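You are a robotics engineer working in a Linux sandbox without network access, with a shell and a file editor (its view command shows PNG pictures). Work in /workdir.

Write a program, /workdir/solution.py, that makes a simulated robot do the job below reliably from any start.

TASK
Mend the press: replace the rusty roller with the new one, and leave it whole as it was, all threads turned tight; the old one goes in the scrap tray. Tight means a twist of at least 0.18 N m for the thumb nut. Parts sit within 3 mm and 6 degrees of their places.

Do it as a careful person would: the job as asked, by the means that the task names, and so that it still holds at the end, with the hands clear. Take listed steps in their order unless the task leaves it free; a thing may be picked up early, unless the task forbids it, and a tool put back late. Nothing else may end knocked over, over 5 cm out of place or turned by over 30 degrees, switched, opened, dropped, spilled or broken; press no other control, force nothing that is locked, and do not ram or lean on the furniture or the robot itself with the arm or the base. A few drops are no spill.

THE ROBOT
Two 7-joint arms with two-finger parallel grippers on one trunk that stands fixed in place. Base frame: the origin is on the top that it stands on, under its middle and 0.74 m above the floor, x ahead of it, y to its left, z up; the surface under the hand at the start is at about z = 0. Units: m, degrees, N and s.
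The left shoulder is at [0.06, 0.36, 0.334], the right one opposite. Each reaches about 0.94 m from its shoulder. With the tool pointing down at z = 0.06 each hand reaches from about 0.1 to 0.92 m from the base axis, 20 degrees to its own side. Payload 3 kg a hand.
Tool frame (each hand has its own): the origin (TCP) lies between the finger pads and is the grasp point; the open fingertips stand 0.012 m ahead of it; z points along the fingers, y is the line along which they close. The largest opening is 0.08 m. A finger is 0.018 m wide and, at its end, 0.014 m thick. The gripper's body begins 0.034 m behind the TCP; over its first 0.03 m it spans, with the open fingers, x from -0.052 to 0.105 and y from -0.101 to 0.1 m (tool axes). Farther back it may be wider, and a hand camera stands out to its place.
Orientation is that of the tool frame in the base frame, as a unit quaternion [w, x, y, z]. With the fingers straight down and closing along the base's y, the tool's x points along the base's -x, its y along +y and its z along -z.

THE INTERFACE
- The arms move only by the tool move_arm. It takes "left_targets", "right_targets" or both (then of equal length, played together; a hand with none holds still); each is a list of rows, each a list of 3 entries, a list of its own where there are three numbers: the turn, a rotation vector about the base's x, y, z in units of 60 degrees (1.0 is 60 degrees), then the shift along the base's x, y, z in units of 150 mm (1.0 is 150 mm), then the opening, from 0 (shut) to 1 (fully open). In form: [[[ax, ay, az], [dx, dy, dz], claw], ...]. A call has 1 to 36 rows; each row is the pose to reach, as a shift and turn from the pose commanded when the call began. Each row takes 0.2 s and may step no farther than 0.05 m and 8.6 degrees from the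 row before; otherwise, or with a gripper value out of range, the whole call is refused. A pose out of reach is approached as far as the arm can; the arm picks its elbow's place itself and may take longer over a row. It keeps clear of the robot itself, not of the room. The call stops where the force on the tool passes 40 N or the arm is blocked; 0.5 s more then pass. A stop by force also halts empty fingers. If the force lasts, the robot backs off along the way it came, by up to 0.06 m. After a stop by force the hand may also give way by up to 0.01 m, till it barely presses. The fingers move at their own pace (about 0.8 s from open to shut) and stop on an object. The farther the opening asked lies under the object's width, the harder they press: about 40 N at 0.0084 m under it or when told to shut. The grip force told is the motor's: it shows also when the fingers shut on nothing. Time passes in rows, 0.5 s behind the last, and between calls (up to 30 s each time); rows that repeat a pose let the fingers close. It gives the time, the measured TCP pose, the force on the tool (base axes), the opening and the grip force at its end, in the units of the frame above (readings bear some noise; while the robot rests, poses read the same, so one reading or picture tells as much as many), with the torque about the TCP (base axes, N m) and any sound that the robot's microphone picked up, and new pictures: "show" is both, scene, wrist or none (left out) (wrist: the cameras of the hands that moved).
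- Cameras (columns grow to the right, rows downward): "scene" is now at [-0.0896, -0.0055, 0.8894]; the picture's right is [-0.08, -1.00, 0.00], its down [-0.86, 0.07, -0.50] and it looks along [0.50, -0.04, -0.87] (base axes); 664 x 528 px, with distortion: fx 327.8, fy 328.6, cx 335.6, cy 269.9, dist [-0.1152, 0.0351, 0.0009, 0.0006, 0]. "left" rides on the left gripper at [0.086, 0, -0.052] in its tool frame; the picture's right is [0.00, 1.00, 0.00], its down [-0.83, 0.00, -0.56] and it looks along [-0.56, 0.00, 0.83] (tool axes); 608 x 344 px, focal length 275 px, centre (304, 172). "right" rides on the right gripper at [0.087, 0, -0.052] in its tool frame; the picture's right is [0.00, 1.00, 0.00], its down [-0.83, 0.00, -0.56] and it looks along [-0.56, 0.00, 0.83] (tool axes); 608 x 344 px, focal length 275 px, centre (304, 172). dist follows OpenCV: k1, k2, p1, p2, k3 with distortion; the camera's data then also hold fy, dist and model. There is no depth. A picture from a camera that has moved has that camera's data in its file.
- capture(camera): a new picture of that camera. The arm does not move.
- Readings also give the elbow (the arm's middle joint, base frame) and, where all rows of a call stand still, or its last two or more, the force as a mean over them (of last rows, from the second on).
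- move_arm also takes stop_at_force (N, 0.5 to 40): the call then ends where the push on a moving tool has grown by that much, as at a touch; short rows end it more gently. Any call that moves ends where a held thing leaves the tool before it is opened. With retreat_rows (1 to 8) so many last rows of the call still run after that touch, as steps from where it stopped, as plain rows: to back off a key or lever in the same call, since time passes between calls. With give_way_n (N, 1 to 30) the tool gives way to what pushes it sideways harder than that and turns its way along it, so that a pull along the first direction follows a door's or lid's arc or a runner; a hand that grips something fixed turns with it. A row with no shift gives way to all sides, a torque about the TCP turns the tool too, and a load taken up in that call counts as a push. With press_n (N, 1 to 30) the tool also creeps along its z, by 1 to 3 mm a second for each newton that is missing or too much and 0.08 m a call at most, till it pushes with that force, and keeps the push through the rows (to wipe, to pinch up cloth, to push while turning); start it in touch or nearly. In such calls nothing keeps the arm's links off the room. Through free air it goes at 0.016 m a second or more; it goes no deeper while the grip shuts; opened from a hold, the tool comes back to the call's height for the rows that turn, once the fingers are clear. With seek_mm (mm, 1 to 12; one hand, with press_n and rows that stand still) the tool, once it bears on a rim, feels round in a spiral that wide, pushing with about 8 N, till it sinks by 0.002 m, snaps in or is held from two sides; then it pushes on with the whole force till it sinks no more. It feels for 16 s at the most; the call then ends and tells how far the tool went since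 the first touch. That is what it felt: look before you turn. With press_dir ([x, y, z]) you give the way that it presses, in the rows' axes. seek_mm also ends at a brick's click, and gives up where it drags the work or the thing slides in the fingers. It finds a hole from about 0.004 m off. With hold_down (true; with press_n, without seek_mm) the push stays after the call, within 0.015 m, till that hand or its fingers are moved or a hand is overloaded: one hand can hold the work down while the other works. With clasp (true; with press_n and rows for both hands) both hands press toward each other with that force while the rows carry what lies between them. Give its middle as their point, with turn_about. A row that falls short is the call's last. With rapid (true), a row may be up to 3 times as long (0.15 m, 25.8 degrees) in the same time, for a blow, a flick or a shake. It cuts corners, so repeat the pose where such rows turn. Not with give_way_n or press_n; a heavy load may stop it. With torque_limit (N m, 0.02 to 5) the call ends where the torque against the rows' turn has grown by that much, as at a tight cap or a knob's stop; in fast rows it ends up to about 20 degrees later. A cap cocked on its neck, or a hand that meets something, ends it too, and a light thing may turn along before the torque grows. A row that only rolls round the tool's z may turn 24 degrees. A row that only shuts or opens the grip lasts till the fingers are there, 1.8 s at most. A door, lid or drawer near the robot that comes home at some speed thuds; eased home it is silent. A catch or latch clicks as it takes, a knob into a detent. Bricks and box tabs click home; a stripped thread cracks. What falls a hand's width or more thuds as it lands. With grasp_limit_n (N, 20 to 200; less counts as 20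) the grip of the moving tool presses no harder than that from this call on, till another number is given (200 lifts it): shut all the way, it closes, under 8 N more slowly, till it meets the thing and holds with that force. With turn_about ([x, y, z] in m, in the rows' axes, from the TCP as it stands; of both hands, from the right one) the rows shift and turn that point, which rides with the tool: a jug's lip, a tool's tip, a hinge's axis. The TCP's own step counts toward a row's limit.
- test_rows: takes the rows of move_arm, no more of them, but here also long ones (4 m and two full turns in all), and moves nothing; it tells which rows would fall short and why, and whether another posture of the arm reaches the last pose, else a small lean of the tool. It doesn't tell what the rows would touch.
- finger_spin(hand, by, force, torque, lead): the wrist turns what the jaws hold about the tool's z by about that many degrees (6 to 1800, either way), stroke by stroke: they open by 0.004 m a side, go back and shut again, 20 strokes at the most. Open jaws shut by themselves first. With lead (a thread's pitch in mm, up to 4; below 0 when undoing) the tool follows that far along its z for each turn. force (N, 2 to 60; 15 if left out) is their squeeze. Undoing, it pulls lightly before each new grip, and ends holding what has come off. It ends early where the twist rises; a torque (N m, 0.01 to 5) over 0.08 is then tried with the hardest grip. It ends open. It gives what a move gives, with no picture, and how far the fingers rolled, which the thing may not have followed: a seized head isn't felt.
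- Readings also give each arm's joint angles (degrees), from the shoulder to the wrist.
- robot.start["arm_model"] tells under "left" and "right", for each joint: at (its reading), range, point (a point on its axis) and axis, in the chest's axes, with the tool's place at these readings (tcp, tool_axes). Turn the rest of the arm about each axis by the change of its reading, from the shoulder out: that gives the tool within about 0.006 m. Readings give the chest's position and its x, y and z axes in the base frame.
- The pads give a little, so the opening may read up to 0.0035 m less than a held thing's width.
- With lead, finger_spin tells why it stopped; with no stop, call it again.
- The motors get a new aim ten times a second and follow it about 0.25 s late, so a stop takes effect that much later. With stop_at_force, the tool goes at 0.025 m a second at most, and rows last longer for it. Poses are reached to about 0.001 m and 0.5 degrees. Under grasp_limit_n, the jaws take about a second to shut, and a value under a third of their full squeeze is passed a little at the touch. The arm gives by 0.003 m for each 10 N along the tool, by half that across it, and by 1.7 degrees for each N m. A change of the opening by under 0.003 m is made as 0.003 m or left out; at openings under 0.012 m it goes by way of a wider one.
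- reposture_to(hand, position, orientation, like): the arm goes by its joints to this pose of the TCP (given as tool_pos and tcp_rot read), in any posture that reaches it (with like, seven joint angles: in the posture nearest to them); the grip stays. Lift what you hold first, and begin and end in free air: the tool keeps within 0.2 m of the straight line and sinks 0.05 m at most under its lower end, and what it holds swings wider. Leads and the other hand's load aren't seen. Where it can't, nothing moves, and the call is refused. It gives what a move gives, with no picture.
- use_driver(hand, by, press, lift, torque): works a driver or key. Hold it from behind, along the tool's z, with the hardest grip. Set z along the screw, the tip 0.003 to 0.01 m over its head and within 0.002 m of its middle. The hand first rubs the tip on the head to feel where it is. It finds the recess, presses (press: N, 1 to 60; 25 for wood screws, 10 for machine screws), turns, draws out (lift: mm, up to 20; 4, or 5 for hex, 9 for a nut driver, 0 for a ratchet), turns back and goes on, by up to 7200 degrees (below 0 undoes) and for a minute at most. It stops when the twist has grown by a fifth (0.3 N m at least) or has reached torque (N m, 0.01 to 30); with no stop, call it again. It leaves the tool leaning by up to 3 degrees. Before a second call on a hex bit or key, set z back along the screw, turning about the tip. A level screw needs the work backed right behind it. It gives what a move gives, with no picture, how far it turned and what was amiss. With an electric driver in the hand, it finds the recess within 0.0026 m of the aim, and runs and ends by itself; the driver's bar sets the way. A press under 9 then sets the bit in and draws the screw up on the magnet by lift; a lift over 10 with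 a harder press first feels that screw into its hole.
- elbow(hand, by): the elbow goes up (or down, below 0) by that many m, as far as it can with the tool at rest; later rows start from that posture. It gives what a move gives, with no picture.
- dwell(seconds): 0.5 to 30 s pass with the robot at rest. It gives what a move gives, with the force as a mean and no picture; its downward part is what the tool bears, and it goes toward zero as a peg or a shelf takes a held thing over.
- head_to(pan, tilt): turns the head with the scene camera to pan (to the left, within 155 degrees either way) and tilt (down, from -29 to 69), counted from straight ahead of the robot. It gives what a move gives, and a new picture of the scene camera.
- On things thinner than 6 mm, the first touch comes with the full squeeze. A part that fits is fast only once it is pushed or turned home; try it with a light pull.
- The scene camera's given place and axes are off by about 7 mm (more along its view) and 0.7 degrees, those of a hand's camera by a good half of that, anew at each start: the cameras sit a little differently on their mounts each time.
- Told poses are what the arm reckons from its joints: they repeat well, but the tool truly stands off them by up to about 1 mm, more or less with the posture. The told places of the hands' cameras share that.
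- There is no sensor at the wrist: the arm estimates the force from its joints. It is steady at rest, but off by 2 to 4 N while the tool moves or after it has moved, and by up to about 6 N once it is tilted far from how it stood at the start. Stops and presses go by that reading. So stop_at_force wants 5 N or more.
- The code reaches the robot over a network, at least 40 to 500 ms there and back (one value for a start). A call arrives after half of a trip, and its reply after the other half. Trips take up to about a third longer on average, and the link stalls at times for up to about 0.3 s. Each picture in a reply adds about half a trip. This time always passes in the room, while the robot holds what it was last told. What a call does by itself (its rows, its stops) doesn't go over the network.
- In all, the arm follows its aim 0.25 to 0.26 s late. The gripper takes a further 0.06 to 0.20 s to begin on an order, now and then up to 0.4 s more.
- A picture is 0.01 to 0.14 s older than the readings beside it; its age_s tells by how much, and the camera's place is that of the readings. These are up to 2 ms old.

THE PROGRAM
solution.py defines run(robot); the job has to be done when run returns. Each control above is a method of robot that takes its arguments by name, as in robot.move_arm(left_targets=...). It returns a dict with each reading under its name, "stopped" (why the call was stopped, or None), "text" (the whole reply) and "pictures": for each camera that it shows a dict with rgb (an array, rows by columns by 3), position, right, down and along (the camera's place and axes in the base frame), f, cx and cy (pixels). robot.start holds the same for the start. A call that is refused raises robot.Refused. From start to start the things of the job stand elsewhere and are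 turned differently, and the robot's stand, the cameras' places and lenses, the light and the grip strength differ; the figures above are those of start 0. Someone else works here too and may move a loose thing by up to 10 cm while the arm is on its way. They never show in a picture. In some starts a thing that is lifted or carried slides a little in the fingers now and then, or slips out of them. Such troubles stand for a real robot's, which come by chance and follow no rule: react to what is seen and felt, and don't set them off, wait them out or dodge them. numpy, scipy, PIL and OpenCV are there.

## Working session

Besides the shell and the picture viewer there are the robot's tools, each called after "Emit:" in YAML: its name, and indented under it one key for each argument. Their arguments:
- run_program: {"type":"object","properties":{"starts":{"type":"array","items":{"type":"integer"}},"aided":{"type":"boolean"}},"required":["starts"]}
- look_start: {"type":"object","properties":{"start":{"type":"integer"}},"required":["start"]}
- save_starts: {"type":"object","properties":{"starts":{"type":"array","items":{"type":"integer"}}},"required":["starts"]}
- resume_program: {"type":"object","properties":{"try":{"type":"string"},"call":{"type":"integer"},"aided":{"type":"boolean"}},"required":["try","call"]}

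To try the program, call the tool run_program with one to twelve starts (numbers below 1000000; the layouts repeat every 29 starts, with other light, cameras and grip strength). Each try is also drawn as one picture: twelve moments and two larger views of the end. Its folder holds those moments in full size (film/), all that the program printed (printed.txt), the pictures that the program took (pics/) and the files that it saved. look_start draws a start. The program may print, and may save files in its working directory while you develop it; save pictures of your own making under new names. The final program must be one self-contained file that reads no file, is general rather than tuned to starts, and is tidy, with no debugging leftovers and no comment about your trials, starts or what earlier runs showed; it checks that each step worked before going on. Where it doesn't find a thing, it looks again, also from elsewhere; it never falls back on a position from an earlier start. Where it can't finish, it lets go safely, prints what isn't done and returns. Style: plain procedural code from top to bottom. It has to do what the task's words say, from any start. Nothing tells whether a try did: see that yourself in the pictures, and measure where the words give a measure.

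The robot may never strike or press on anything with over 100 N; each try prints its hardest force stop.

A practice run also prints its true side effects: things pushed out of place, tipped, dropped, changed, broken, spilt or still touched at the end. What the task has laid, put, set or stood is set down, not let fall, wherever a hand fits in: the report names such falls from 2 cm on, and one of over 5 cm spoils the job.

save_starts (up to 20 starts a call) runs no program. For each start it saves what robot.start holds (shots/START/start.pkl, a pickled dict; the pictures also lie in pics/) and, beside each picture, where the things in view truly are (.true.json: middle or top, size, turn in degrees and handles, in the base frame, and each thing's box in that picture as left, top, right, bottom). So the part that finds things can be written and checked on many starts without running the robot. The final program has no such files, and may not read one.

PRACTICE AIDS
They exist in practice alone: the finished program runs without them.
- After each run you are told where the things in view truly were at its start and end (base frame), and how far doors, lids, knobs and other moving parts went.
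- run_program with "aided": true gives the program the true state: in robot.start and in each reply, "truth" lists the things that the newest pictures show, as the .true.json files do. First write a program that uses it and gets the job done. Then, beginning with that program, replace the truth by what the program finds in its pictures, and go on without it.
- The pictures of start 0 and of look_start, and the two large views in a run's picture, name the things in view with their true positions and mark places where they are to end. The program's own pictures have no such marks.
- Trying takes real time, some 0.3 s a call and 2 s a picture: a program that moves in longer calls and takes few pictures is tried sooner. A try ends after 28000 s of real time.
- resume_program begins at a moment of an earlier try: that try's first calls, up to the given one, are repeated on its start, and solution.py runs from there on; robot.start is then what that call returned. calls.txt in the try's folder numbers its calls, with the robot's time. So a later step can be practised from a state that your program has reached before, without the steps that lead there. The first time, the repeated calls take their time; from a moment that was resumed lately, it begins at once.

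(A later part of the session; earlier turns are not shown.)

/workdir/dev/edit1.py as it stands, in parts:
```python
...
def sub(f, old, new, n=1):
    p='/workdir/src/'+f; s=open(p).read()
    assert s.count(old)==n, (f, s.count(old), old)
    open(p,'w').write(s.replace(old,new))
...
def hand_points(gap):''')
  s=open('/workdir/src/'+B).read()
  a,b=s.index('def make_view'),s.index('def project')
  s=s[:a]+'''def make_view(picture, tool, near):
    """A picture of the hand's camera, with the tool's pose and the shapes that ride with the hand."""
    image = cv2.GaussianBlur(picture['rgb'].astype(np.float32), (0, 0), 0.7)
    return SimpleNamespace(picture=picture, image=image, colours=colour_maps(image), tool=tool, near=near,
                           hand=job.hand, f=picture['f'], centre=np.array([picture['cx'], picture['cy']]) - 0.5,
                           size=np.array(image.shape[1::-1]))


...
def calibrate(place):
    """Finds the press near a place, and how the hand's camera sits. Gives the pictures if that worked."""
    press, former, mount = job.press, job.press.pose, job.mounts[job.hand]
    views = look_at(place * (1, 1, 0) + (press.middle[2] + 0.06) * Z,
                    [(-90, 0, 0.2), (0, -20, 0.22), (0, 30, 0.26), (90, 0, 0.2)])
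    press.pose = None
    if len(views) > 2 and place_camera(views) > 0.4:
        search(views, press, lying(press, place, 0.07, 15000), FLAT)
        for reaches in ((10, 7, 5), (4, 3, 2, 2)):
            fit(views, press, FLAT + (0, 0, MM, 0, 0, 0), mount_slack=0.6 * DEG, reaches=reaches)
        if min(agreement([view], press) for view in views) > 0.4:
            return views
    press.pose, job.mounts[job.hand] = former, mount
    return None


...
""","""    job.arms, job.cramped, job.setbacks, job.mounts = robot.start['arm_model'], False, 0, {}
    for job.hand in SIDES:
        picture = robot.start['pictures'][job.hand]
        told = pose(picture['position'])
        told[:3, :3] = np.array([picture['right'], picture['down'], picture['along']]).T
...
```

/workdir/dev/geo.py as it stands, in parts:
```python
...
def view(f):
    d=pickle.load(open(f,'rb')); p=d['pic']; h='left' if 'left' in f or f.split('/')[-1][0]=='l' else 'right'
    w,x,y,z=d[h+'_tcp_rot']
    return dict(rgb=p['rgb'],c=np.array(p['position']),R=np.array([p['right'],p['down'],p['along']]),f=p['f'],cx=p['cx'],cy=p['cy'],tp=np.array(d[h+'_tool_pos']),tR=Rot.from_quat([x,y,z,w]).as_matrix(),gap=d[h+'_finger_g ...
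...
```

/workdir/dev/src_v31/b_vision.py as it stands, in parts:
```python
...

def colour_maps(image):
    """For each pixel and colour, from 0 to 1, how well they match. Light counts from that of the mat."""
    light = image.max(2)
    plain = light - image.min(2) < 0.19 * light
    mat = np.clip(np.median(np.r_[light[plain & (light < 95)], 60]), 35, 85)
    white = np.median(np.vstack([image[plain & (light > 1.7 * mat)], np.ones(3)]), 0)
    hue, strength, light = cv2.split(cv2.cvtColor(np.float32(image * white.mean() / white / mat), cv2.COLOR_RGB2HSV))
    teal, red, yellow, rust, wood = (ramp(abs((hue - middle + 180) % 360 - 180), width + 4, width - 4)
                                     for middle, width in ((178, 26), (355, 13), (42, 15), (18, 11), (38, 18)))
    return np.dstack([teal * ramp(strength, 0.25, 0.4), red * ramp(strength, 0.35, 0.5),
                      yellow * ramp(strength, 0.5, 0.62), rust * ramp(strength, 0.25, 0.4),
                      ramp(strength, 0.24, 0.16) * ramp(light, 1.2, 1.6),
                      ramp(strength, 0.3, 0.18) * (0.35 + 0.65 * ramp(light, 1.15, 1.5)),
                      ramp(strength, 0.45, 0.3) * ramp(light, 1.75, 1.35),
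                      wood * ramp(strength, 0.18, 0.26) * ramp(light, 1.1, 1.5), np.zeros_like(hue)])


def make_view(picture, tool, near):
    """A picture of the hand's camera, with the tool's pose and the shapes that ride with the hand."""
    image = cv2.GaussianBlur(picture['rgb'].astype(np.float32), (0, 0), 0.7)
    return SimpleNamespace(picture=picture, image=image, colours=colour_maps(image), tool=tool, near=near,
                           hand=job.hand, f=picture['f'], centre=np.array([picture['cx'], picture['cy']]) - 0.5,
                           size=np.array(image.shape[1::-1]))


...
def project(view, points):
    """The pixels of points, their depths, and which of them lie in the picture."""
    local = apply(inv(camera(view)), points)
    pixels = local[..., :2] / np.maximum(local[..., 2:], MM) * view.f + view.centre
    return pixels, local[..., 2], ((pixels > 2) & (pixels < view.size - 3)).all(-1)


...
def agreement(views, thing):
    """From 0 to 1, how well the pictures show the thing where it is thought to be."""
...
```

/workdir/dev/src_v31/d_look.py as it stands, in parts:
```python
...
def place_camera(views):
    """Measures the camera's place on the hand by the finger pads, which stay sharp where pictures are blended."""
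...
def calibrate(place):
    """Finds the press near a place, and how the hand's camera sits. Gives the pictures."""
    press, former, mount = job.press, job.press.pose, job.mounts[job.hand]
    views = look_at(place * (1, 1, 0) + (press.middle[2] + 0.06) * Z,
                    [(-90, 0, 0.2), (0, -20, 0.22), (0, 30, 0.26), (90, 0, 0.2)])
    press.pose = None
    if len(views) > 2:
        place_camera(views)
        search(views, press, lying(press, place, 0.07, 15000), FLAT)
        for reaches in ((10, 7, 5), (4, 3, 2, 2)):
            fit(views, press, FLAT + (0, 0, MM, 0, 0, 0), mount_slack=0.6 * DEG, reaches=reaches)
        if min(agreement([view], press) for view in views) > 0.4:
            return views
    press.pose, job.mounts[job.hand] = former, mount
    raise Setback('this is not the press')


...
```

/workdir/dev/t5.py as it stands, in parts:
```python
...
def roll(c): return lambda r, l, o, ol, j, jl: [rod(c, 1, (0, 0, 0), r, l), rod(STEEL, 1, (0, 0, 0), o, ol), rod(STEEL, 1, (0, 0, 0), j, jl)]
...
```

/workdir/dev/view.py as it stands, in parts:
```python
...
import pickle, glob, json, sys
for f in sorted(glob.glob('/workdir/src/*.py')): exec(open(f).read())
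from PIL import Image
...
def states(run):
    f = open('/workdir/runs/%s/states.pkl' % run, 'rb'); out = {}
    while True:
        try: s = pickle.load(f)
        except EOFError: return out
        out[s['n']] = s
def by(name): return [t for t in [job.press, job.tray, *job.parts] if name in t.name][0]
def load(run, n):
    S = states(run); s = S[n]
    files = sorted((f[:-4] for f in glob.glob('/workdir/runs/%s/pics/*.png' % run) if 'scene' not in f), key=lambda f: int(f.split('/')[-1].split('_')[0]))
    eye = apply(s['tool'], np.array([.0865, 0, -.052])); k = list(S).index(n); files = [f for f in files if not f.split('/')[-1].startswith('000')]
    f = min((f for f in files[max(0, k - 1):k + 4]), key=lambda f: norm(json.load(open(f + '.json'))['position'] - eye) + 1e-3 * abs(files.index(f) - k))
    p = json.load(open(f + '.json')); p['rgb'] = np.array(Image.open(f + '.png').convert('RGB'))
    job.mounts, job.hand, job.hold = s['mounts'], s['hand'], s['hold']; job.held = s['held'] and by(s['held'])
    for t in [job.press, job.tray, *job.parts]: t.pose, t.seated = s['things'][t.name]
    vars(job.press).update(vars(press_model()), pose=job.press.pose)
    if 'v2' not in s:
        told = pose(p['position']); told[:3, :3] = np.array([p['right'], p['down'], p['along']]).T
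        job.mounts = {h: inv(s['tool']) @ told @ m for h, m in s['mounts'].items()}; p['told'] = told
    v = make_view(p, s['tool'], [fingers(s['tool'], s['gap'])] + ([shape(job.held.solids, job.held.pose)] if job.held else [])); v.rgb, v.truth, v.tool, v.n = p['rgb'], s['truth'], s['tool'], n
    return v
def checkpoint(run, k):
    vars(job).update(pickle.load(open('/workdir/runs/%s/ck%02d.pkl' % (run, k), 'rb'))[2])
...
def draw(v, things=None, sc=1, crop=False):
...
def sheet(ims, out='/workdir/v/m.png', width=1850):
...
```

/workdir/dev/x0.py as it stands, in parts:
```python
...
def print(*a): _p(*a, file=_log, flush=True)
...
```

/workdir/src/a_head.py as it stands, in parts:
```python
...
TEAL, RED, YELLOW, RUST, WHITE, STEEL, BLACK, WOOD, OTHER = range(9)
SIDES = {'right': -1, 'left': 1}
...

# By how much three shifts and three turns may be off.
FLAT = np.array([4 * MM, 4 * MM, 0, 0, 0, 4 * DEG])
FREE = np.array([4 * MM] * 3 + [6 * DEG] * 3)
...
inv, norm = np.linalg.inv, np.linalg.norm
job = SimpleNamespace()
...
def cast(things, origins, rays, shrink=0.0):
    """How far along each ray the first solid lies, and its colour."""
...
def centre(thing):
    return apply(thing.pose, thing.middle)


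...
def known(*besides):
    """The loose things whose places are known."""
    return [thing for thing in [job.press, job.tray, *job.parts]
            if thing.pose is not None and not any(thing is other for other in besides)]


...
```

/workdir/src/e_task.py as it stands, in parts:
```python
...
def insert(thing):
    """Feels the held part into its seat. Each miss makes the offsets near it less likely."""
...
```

```bash
cd /workdir && cat > dev/wp.py <<'EOF'
import cv2, numpy as np
def white_point(image, wood=(14,-22)):
    logs = np.log(image + 1).reshape(-1, 3)
    bins = np.linspace(-0.805, 0.805, 162)
    counts = cv2.GaussianBlur(np.histogram2d(*(logs[:, ::2] - logs[:, 1:2]).T, bins)[0], (0, 0), 3)
    red, blue = np.unravel_index(np.argmax(counts * np.roll(counts, (-wood[0], -wood[1]), (0, 1))), counts.shape)
    return np.array([red - 80, blue - 80]) / 100
EOF
cat > dev/t_cast4.py <<'EOF'
import cv2, numpy as np, glob, json, pickle, re
from PIL import Image
from wp import *
np.set_printoptions(precision=3,suppress=True,linewidth=220)
rd=lambda f: cv2.GaussianBlur(np.array(Image.open(f).convert('RGB'),np.float32),(0,0),.7)
runs=pickle.load(open('/workdir/dev/runs.pkl','rb')); R=np.load('/tmp/cast.npy'); k=0; out=[]
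def old(image):
    light = image.max(2); plain = light - image.min(2) < 0.19 * light
    mat = np.clip(np.median(np.r_[light[plain & (light < 95)], 60]), 35, 85)
    w=np.log(np.median(np.vstack([image[plain & (light > 1.7 * mat)], np.ones(3)]), 0)); return w[::2]-w[1]
for s,r in runs.items():
    for h in ('left','right'):
        fs=sorted(glob.glob(r+'/pics/*_%s.png'%h)); ims=[rd(f) for f in fs[1:5]]
        wood=R[k,2:4]+R[k,10:12]; k+=1
        o=np.median([old(rd(f)) for f in fs[7::8]],0) if len(fs)>30 else np.full(2,np.nan)
        out.append(np.r_[s,h=='right',white_point(np.vstack(ims))-wood,abs(np.array([white_point(i) for i in ims])-white_point(np.vstack(ims))).max(0),o-wood])
out=np.array(out)
for n,c in zip('R B singleR singleB oldR oldB'.split(),out.T[2:]): print('%-8s'%n, np.nanpercentile(c,[0,5,25,50,75,95,100]), '%.3f'%np.nanstd(c), 'worst', out[np.nanargmax(abs(c-np.nanmedian(c))),:2])
EOF
cd dev && python3 t_cast4.py
cat > t_cast5.py <<'EOF'
import cv2, numpy as np, glob, json, pickle, re
from PIL import Image
from wp import *
np.set_printoptions(precision=3,suppress=True,linewidth=220)
rows=[]
dirs=glob.glob('/workdir/shots/*')+list(pickle.load(open('/workdir/dev/runs.pkl','rb')).values())
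for d in dirs:
    s=int(re.findall(r'\d+',d)[-1])
    for c,h in enumerate(('scene','left','right')):
        raw=np.array(Image.open(d+'/pics/000_%s.png'%h).convert('RGB'),np.float32); im=cv2.GaussianBlur(raw,(0,0),.7)
        w=white_point(im); lg=np.log(im+1); t=lg[...,::2]-lg[...,1:2]-w
        wood=np.median(im[np.linalg.norm(t-(.14,-.22),axis=2)<.06].max(1))
        g=raw.mean(2); n=np.median(abs(g-cv2.GaussianBlur(g,(0,0),1.5)))
        gr=lambda s: np.percentile(np.hypot(*np.gradient(cv2.GaussianBlur(g,(0,0),s))),99.7)
        rows.append([s,c,*w,wood,n,gr(.5)/gr(3)])
rows=np.array(rows); np.save('/tmp/cams.npy',rows)
for cs,nm in (((0,),'scene'),((1,2),'hands')):
    A=rows[np.isin(rows[:,1],cs)]; print(nm,len(A))
    for n,k in zip('R B wood noise sharp'.split(),range(2,7)):
        o=np.argsort(A[:,k]); print('%-6s'%n,np.percentile(A[:,k],[0,1,5,50,95,99,100]),'low',['%d%s'%(a[0],'slr'[int(a[1])]) for a in A[o[:5]]],'high',['%d%s'%(a[0],'slr'[int(a[1])]) for a in A[o[::-1][:5]]])
EOF
python3 t_cast5.py
```

```text
R        [-0.164 -0.157 -0.152 -0.147 -0.14  -0.129 -0.123] 0.009 worst [118.   1.]
B        [0.203 0.215 0.238 0.25  0.258 0.266 0.28 ] 0.015 worst [50.  1.]
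singleR  [0.01 0.01 0.02 0.03 0.03 0.04 0.04] 0.007 worst [57.  0.]
singleB  [0.01 0.03 0.04 0.05 0.06 0.07 0.08] 0.012 worst [54.  0.]
oldR     [-0.438 -0.124 -0.119 -0.117 -0.115 -0.108 -0.039] 0.032 worst [133.   1.]
oldB     [0.067 0.185 0.202 0.21  0.217 0.226 0.233] 0.018 worst [132.   1.]
scene 271
R      [-0.11  -0.1   -0.055 -0.01   0.04   0.06   0.06 ] low ['286s', '24s', '209s', '346s', '276s'] high ['323s', '295s', '273s', '250s', '215s']
B      [-0.18  -0.15  -0.11  -0.05   0.     0.013  0.12 ] low ['48s', '323s', '343s', '229s', '0s'] high ['208s', '60s', '276s', '305s', '47s']
wood   [118.168 128.429 135.    158.061 185.088 197.152 208.82 ] low ['299s', '286s', '227s', '118s', '279s'] high ['113s', '228s', '12s', '319s', '10s']
noise  [0.766 0.803 0.834 1.167 1.887 1.999 2.021] low ['277s', '227s', '75s', '278s', '229s'] high ['289s', '74s', '39s', '226s', '305s']
sharp  [2.824 2.89  2.91  3.322 3.747 3.824 3.969] low ['278s', '335s', '353s', '280s', '300s'] high ['243s', '72s', '12s', '345s', '211s']
hands 542
R      [-0.16  -0.08  -0.059  0.     0.05   0.07   0.21 ] low ['310l', '132r', '326l', '262l', '62l'] high ['133r', '273l', '273r', '253l', '245r']
B      [-0.2  -0.16 -0.14 -0.08 -0.03 -0.01  0.01] low ['133r', '292l', '273l', '6r', '232l'] high ['47r', '207r', '67l', '326l', '132r']
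wood   [111.321 122.308 130.535 156.869 188.978 201.749 227.882] low ['8l', '64l', '354l', '13l', '313l'] high ['321l', '308r', '280l', '302r', '252r']
noise  [0.463 0.503 0.58  1.002 1.726 1.958 2.075] low ['275r', '105l', '243l', '357r', '62r'] high ['330l', '203l', '276l', '226l', '341l']
sharp  [2.17  2.256 2.395 3.568 5.403 5.683 5.916] low ['251r', '11r', '275r', '30r', '115r'] high ['220l', '355l', '110l', '129l', '134l']
```

```bash
cd /workdir && cat > /tmp/ed.py <<'EOF'
import sys; sys.path.insert(0,'/workdir/dev')
from edit1 import *
sub(B,'''def colour_maps(image):
    """For each pixel and colour, from 0 to 1, how well they match. Light counts from that of the mat."""
    light = image.max(2)
    plain = light - image.min(2) < 0.19 * light
    mat = np.clip(np.median(np.r_[light[plain & (light < 95)], 60]), 35, 85)
    white = np.median(np.vstack([image[plain & (light > 1.7 * mat)], np.ones(3)]), 0)
    hue, strength, light = cv2.split(cv2.cvtColor(np.float32(image * white.mean() / white / mat), cv2.COLOR_RGB2HSV))
''','''def smooth(picture):
    return cv2.GaussianBlur(picture['rgb'].astype(np.float32), (0, 0), 0.7)


def balance(pictures):
    """Factors for red, green and blue that undo a camera's cast and brightness, from the mat and the table."""
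    pixels = np.vstack([smooth(picture) for picture in pictures]).reshape(-1, 3) + 1
    tints = 100 * np.log(pixels[:, ::2] / pixels[:, 1:2])
    counts = cv2.GaussianBlur(np.histogram2d(*tints.T, 161, [(-80.5, 80.5)] * 2)[0], (0, 0), 3)
    both = np.roll(counts, -MAT_TINT, (0, 1)) * np.roll(counts, -WOOD_TINT, (0, 1))
    red, blue = shade = np.array(np.unravel_index(both.argmax(), both.shape)) - 80
    factors = np.exp(np.array([-red, 0, -blue]) / 100)
    mat, wood = ((pixels * factors).max(1)[norm(tints - shade - tint, axis=1) < 10] for tint in (MAT_TINT, WOOD_TINT))
    return np.float32(factors * MAT_LIGHT / np.median(np.r_[mat[mat < 0.6 * np.median(wood)], MAT_LIGHT]))


def colour_maps(image):
    """For each pixel and colour, from 0 to 1, how well they match. Light counts from that of the mat."""
    light = image.max(2)
    dull = (light - image.min(2) < 0.19 * light) & (light < 1.6 * MAT_LIGHT)
    mat = np.clip(np.median(np.r_[light[dull], MAT_LIGHT]), 0.6 * MAT_LIGHT, 1.4 * MAT_LIGHT)
    hue, strength, light = cv2.split(cv2.cvtColor(np.float32(image / mat), cv2.COLOR_RGB2HSV))
''')
sub(B,"""    image = cv2.GaussianBlur(picture['rgb'].astype(np.float32), (0, 0), 0.7)
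    return SimpleNamespace(picture""","""    image = smooth(picture) * job.gains[job.hand]
    return SimpleNamespace(picture""")
sub(D,"""    image = cv2.GaussianBlur(picture['rgb'].astype(np.float32), (0, 0), 0.7)
    _, _, stats""","""    image = smooth(picture) * balance([picture])
    _, _, stats""")
sub(D,'''    """Finds the press near a place, and how the hand's camera sits. Gives the pictures."""''','''    """Finds the press near a place, and how the hand's camera sits and shows colours. Gives the pictures."""''')
sub(D,"""    press.pose = None
    if len(views) > 2:
        place_camera(views)
""","""    press.pose = None
    if len(views) > 2:
        job.gains[job.hand] = balance([view.picture for view in views])
        views = [make_view(view.picture, view.tool, view.near) for view in views]
        place_camera(views)
""")
sub(A,"""
# By how much three shifts""","""
# Tints are 100 times the logarithms of red over green and of blue over green, in white light.
MAT_TINT, WOOD_TINT = np.array([-3, 4]), np.array([11, -18])
MAT_LIGHT = 60      # brightness of the mat in a balanced picture

# By how much three shifts""")
sub(E,"""    for job.hand in SIDES:
        picture = robot.start['pictures'][job.hand]
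""","""    job.gains = dict.fromkeys(SIDES, 1)
    for job.hand in SIDES:
        picture = robot.start['pictures'][job.hand]
""")
EOF
python3 /tmp/ed.py && cd dev && python3 - <<'EOF'
s=open('view.py').read()
s=s.replace("for f in sorted(glob.glob('/workdir/src/*.py')): exec(open(f).read())","import os\nfor f in sorted(glob.glob(os.environ.get('SRC','/workdir/src')+'/*.py')): exec(open(f).read())")
s=s.replace("def load(run, n):\n","""_G={}; CAST=np.ones(3)
def rd(f): return (np.array(Image.open(f).convert('RGB'))*CAST).clip(0,255).round().astype(np.uint8)
def gains(run):
    k=run,tuple(CAST)
    if k not in _G: _G[k]={h: balance([dict(rgb=rd(f)) for f in sorted(glob.glob('/workdir/runs/%s/pics/*_%s.png'%(run,h)))[1:5]]) for h in SIDES} if 'balance' in globals() else None
    return _G[k]
def load(run, n):
    job.gains = gains(run)
""")
s=s.replace("p['rgb'] = np.array(Image.open(f + '.png').convert('RGB'))","p['rgb'] = rd(f + '.png')")
open('view.py','w').write(s)
EOF
cat > t_bal.py <<'EOF'
import view, sys
from view import *
view.CAST[:]=eval(sys.argv[2]) if len(sys.argv)>2 else 1
out={}
for run in sorted(glob.glob('/workdir/runs/02[67]_*'))[::int(sys.argv[3]) if len(sys.argv)>3 else 1]:
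    run=run.split('/')[-1]; S=list(states(run)); checkpoint(run,3)
    for n in S[10:130:5]:
        v=load(run,n)
        for t in known():
            if project(v,centre(t)[None])[2][0]: out[run,n,t.name]=agreement([v],t)
pickle.dump(out,open(sys.argv[1],'wb'))
EOF
(SRC=/workdir/dev/src_v31 OMP_NUM_THREADS=1 python3 t_bal.py /tmp/b_old.pkl & OMP_NUM_THREADS=1 python3 t_bal.py /tmp/b_new.pkl; wait)
cat > t_balc.py <<'EOF'
import pickle, numpy as np, sys
a,b=(pickle.load(open(f,'rb')) for f in sys.argv[1:3])
np.set_printoptions(precision=3,suppress=True,linewidth=200)
for nm in ('press','tray','cover','plate','nut','block','rusty','new'):
    ks=[k for k in a if k in b and nm in k[2] and max(a[k],b[k])>.3]; d=np.array([b[k]-a[k] for k in ks])
    print('%-6s'%nm,len(ks),'mean %.3f'%np.mean([a[k] for k in ks]),'diff',np.percentile(d,[0,1,5,50,95,99,100]),'%.4f'%d.mean(),ks[d.argmin()][:2])
EOF
python3 t_balc.py /tmp/b_old.pkl /tmp/b_new.pkl
```

```text
press  325 mean 0.681 diff [-0.074 -0.016 -0.008 -0.001  0.006  0.012  0.04 ] -0.0013 ('027_start69', 88)
tray   226 mean 0.675 diff [-0.069 -0.044 -0.017 -0.     0.014  0.063  0.114] -0.0000 ('026_start56', 264)
cover  221 mean 0.788 diff [-0.053 -0.027 -0.016 -0.002  0.004  0.011  0.022] -0.0036 ('027_start70', 659)
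plate  138 mean 0.778 diff [-0.269 -0.052 -0.02  -0.001  0.005  0.033  0.039] -0.0047 ('026_start62', 184)
nut    380 mean 0.764 diff [-0.071 -0.039 -0.013  0.     0.02   0.044  0.088] 0.0012 ('027_start77', 356)
block  222 mean 0.694 diff [-0.068 -0.05  -0.032 -0.001  0.018  0.049  0.086] -0.0027 ('026_start59', 414)
rusty  146 mean 0.698 diff [-0.059 -0.039 -0.018 -0.002  0.014  0.028  0.04 ] -0.0017 ('026_start58', 345)
new    71 mean 0.491 diff [-0.097 -0.069 -0.049 -0.001  0.022  0.111  0.284] -0.0018 ('027_start77', 290)
```

```bash
cd /workdir/dev && cat > t_x.py <<'EOF'
import view
from view import *
a,b=(pickle.load(open(f,'rb')) for f in ('/tmp/b_old.pkl','/tmp/b_new.pkl'))
ks=sorted((k for k in a if k in b),key=lambda k:b[k]-a[k])[:4]; ims=[]
for k in ks:
    checkpoint(k[0],3); v=load(*k[:2]); l=v.image.max(2); dull=(l-v.image.min(2)<.19*l)&(l<96)
    print(k,a[k],b[k],job.gains[job.hand],np.median(l[dull]))
    ims+=[draw(v),v.image.clip(0,255).astype(np.uint8),(v.colours[...,[WHITE,STEEL,BLACK]]*255).astype(np.uint8)]
sheet(ims)
EOF
python3 t_x.py
(OMP_NUM_THREADS=1 python3 t_bal.py /tmp/b_c1.pkl "np.array([1.3,1,.8])*1.1" 3; OMP_NUM_THREADS=1 python3 t_bal.py /tmp/b_c3.pkl "0.55" 3) & (OMP_NUM_THREADS=1 python3 t_bal.py /tmp/b_c2.pkl "np.array([.75,1,1.25])" 3;  OMP_NUM_THREADS=1 python3 t_bal.py /tmp/b_c4.pkl "1.45" 3); wait
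for k in 1 2 3 4; do echo cast $k; python3 t_balc.py /tmp/b_new.pkl /tmp/b_c$k.pkl; done
```

```text
('026_start62', 184, 'top plate') 0.5620039042564516 0.2927456767694764 [1.0652319 1.0337496 1.1087049] 56.592754
('027_start77', 290, 'new roller') 0.6610642764546099 0.5644769608110153 [0.76504046 0.7962623  0.9068062 ] 50.187717
('027_start69', 88, 'press') 0.658267588935435 0.58476051384558 [0.89874583 0.89874583 0.97359973] 59.9637
('027_start77', 356, 'right thumb nut') 0.9048818730666137 0.8337785890109521 [0.9302015  0.91178226 1.0178026 ] 65.60208
cast 1
press  100 mean 0.688 diff [-0.434 -0.409 -0.062 -0.001  0.004  0.008  0.011] -0.0149 ('027_start67', 206)
tray   77 mean 0.679 diff [-0.2   -0.083 -0.027 -0.001  0.008  0.014  0.017] -0.0057 ('026_start55', 463)
cover  68 mean 0.781 diff [-0.117 -0.076 -0.023 -0.     0.006  0.011  0.014] -0.0036 ('027_start67', 151)
plate  32 mean 0.773 diff [-0.702 -0.69  -0.626 -0.001  0.007  0.01   0.011] -0.1062 ('027_start70', 545)
nut    100 mean 0.769 diff [-0.197 -0.169 -0.029 -0.     0.014  0.024  0.028] -0.0056 ('027_start67', 206)
block  59 mean 0.700 diff [-0.345 -0.316 -0.056 -0.     0.012  0.032  0.045] -0.0130 ('027_start73', 228)
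rusty  32 mean 0.720 diff [-0.004 -0.004 -0.002  0.001  0.007  0.008  0.008] 0.0016 ('027_start73', 250)
new    25 mean 0.477 diff [-0.118 -0.107 -0.07  -0.008  0.008  0.024  0.028] -0.0208 ('027_start70', 273)
cast 2
press  100 mean 0.688 diff [-0.381 -0.01  -0.004  0.     0.005  0.007  0.007] -0.0035 ('027_start67', 206)
tray   77 mean 0.679 diff [-0.032 -0.019 -0.007 -0.     0.005  0.007  0.008] -0.0010 ('026_start55', 463)
cover  68 mean 0.781 diff [-0.014 -0.01  -0.004 -0.     0.003  0.016  0.022] 0.0000 ('027_start76', 391)
plate  32 mean 0.773 diff [-0.014 -0.012 -0.006 -0.     0.002  0.004  0.005] -0.0006 ('027_start76', 373)
nut    101 mean 0.764 diff [-0.059 -0.013 -0.005  0.     0.006  0.015  0.021] -0.0002 ('027_start67', 206)
block  59 mean 0.700 diff [-0.018 -0.015 -0.009 -0.001  0.009  0.012  0.013] -0.0005 ('027_start70', 363)
rusty  32 mean 0.720 diff [-0.024 -0.023 -0.021 -0.     0.004  0.011  0.014] -0.0042 ('027_start70', 418)
new    25 mean 0.477 diff [-0.009 -0.008 -0.006  0.     0.01   0.012  0.012] 0.0005 ('027_start70', 384)
cast 3
press  100 mean 0.688 diff [-0.005 -0.005 -0.003  0.     0.004  0.008  0.012] 0.0003 ('026_start58', 229)
tray   77 mean 0.679 diff [-0.03  -0.019 -0.005  0.001  0.009  0.02   0.043] 0.0011 ('027_start73', 537)
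cover  68 mean 0.781 diff [-0.007 -0.006 -0.005 -0.     0.003  0.011  0.013] -0.0003 ('026_start61', 169)
plate  32 mean 0.773 diff [-0.004 -0.004 -0.002 -0.     0.004  0.007  0.008] 0.0002 ('027_start76', 373)
nut    101 mean 0.764 diff [-0.024 -0.02  -0.006  0.     0.007  0.014  0.017] -0.0002 ('026_start61', 89)
block  59 mean 0.700 diff [-0.012 -0.012 -0.011  0.     0.011  0.013  0.013] 0.0000 ('026_start64', 387)
rusty  32 mean 0.720 diff [-0.015 -0.015 -0.014 -0.001  0.009  0.01   0.011] -0.0018 ('026_start58', 366)
new    25 mean 0.477 diff [-0.008 -0.007 -0.005  0.     0.003  0.011  0.014] -0.0001 ('027_start70', 384)
cast 4
press  100 mean 0.688 diff [-0.06  -0.058 -0.022 -0.     0.006  0.019  0.02 ] -0.0032 ('027_start67', 206)
tray   77 mean 0.679 diff [-0.218 -0.09  -0.026 -0.001  0.004  0.016  0.02 ] -0.0069 ('026_start55', 463)
cover  68 mean 0.781 diff [-0.064 -0.038 -0.011  0.     0.012  0.02   0.023] -0.0009 ('027_start70', 659)
plate  32 mean 0.773 diff [-0.138 -0.119 -0.066 -0.     0.012  0.021  0.025] -0.0093 ('027_start70', 659)
nut    100 mean 0.769 diff [-0.18  -0.163 -0.033 -0.     0.013  0.022  0.033] -0.0060 ('027_start67', 206)
block  59 mean 0.700 diff [-0.312 -0.268 -0.057  0.     0.009  0.033  0.045] -0.0113 ('027_start70', 180)
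rusty  32 mean 0.720 diff [-0.007 -0.006 -0.003 -0.     0.013  0.019  0.019] 0.0013 ('027_start67', 357)
new    25 mean 0.477 diff [-0.077 -0.076 -0.065 -0.002  0.014  0.022  0.025] -0.0076 ('027_start67', 206)
```

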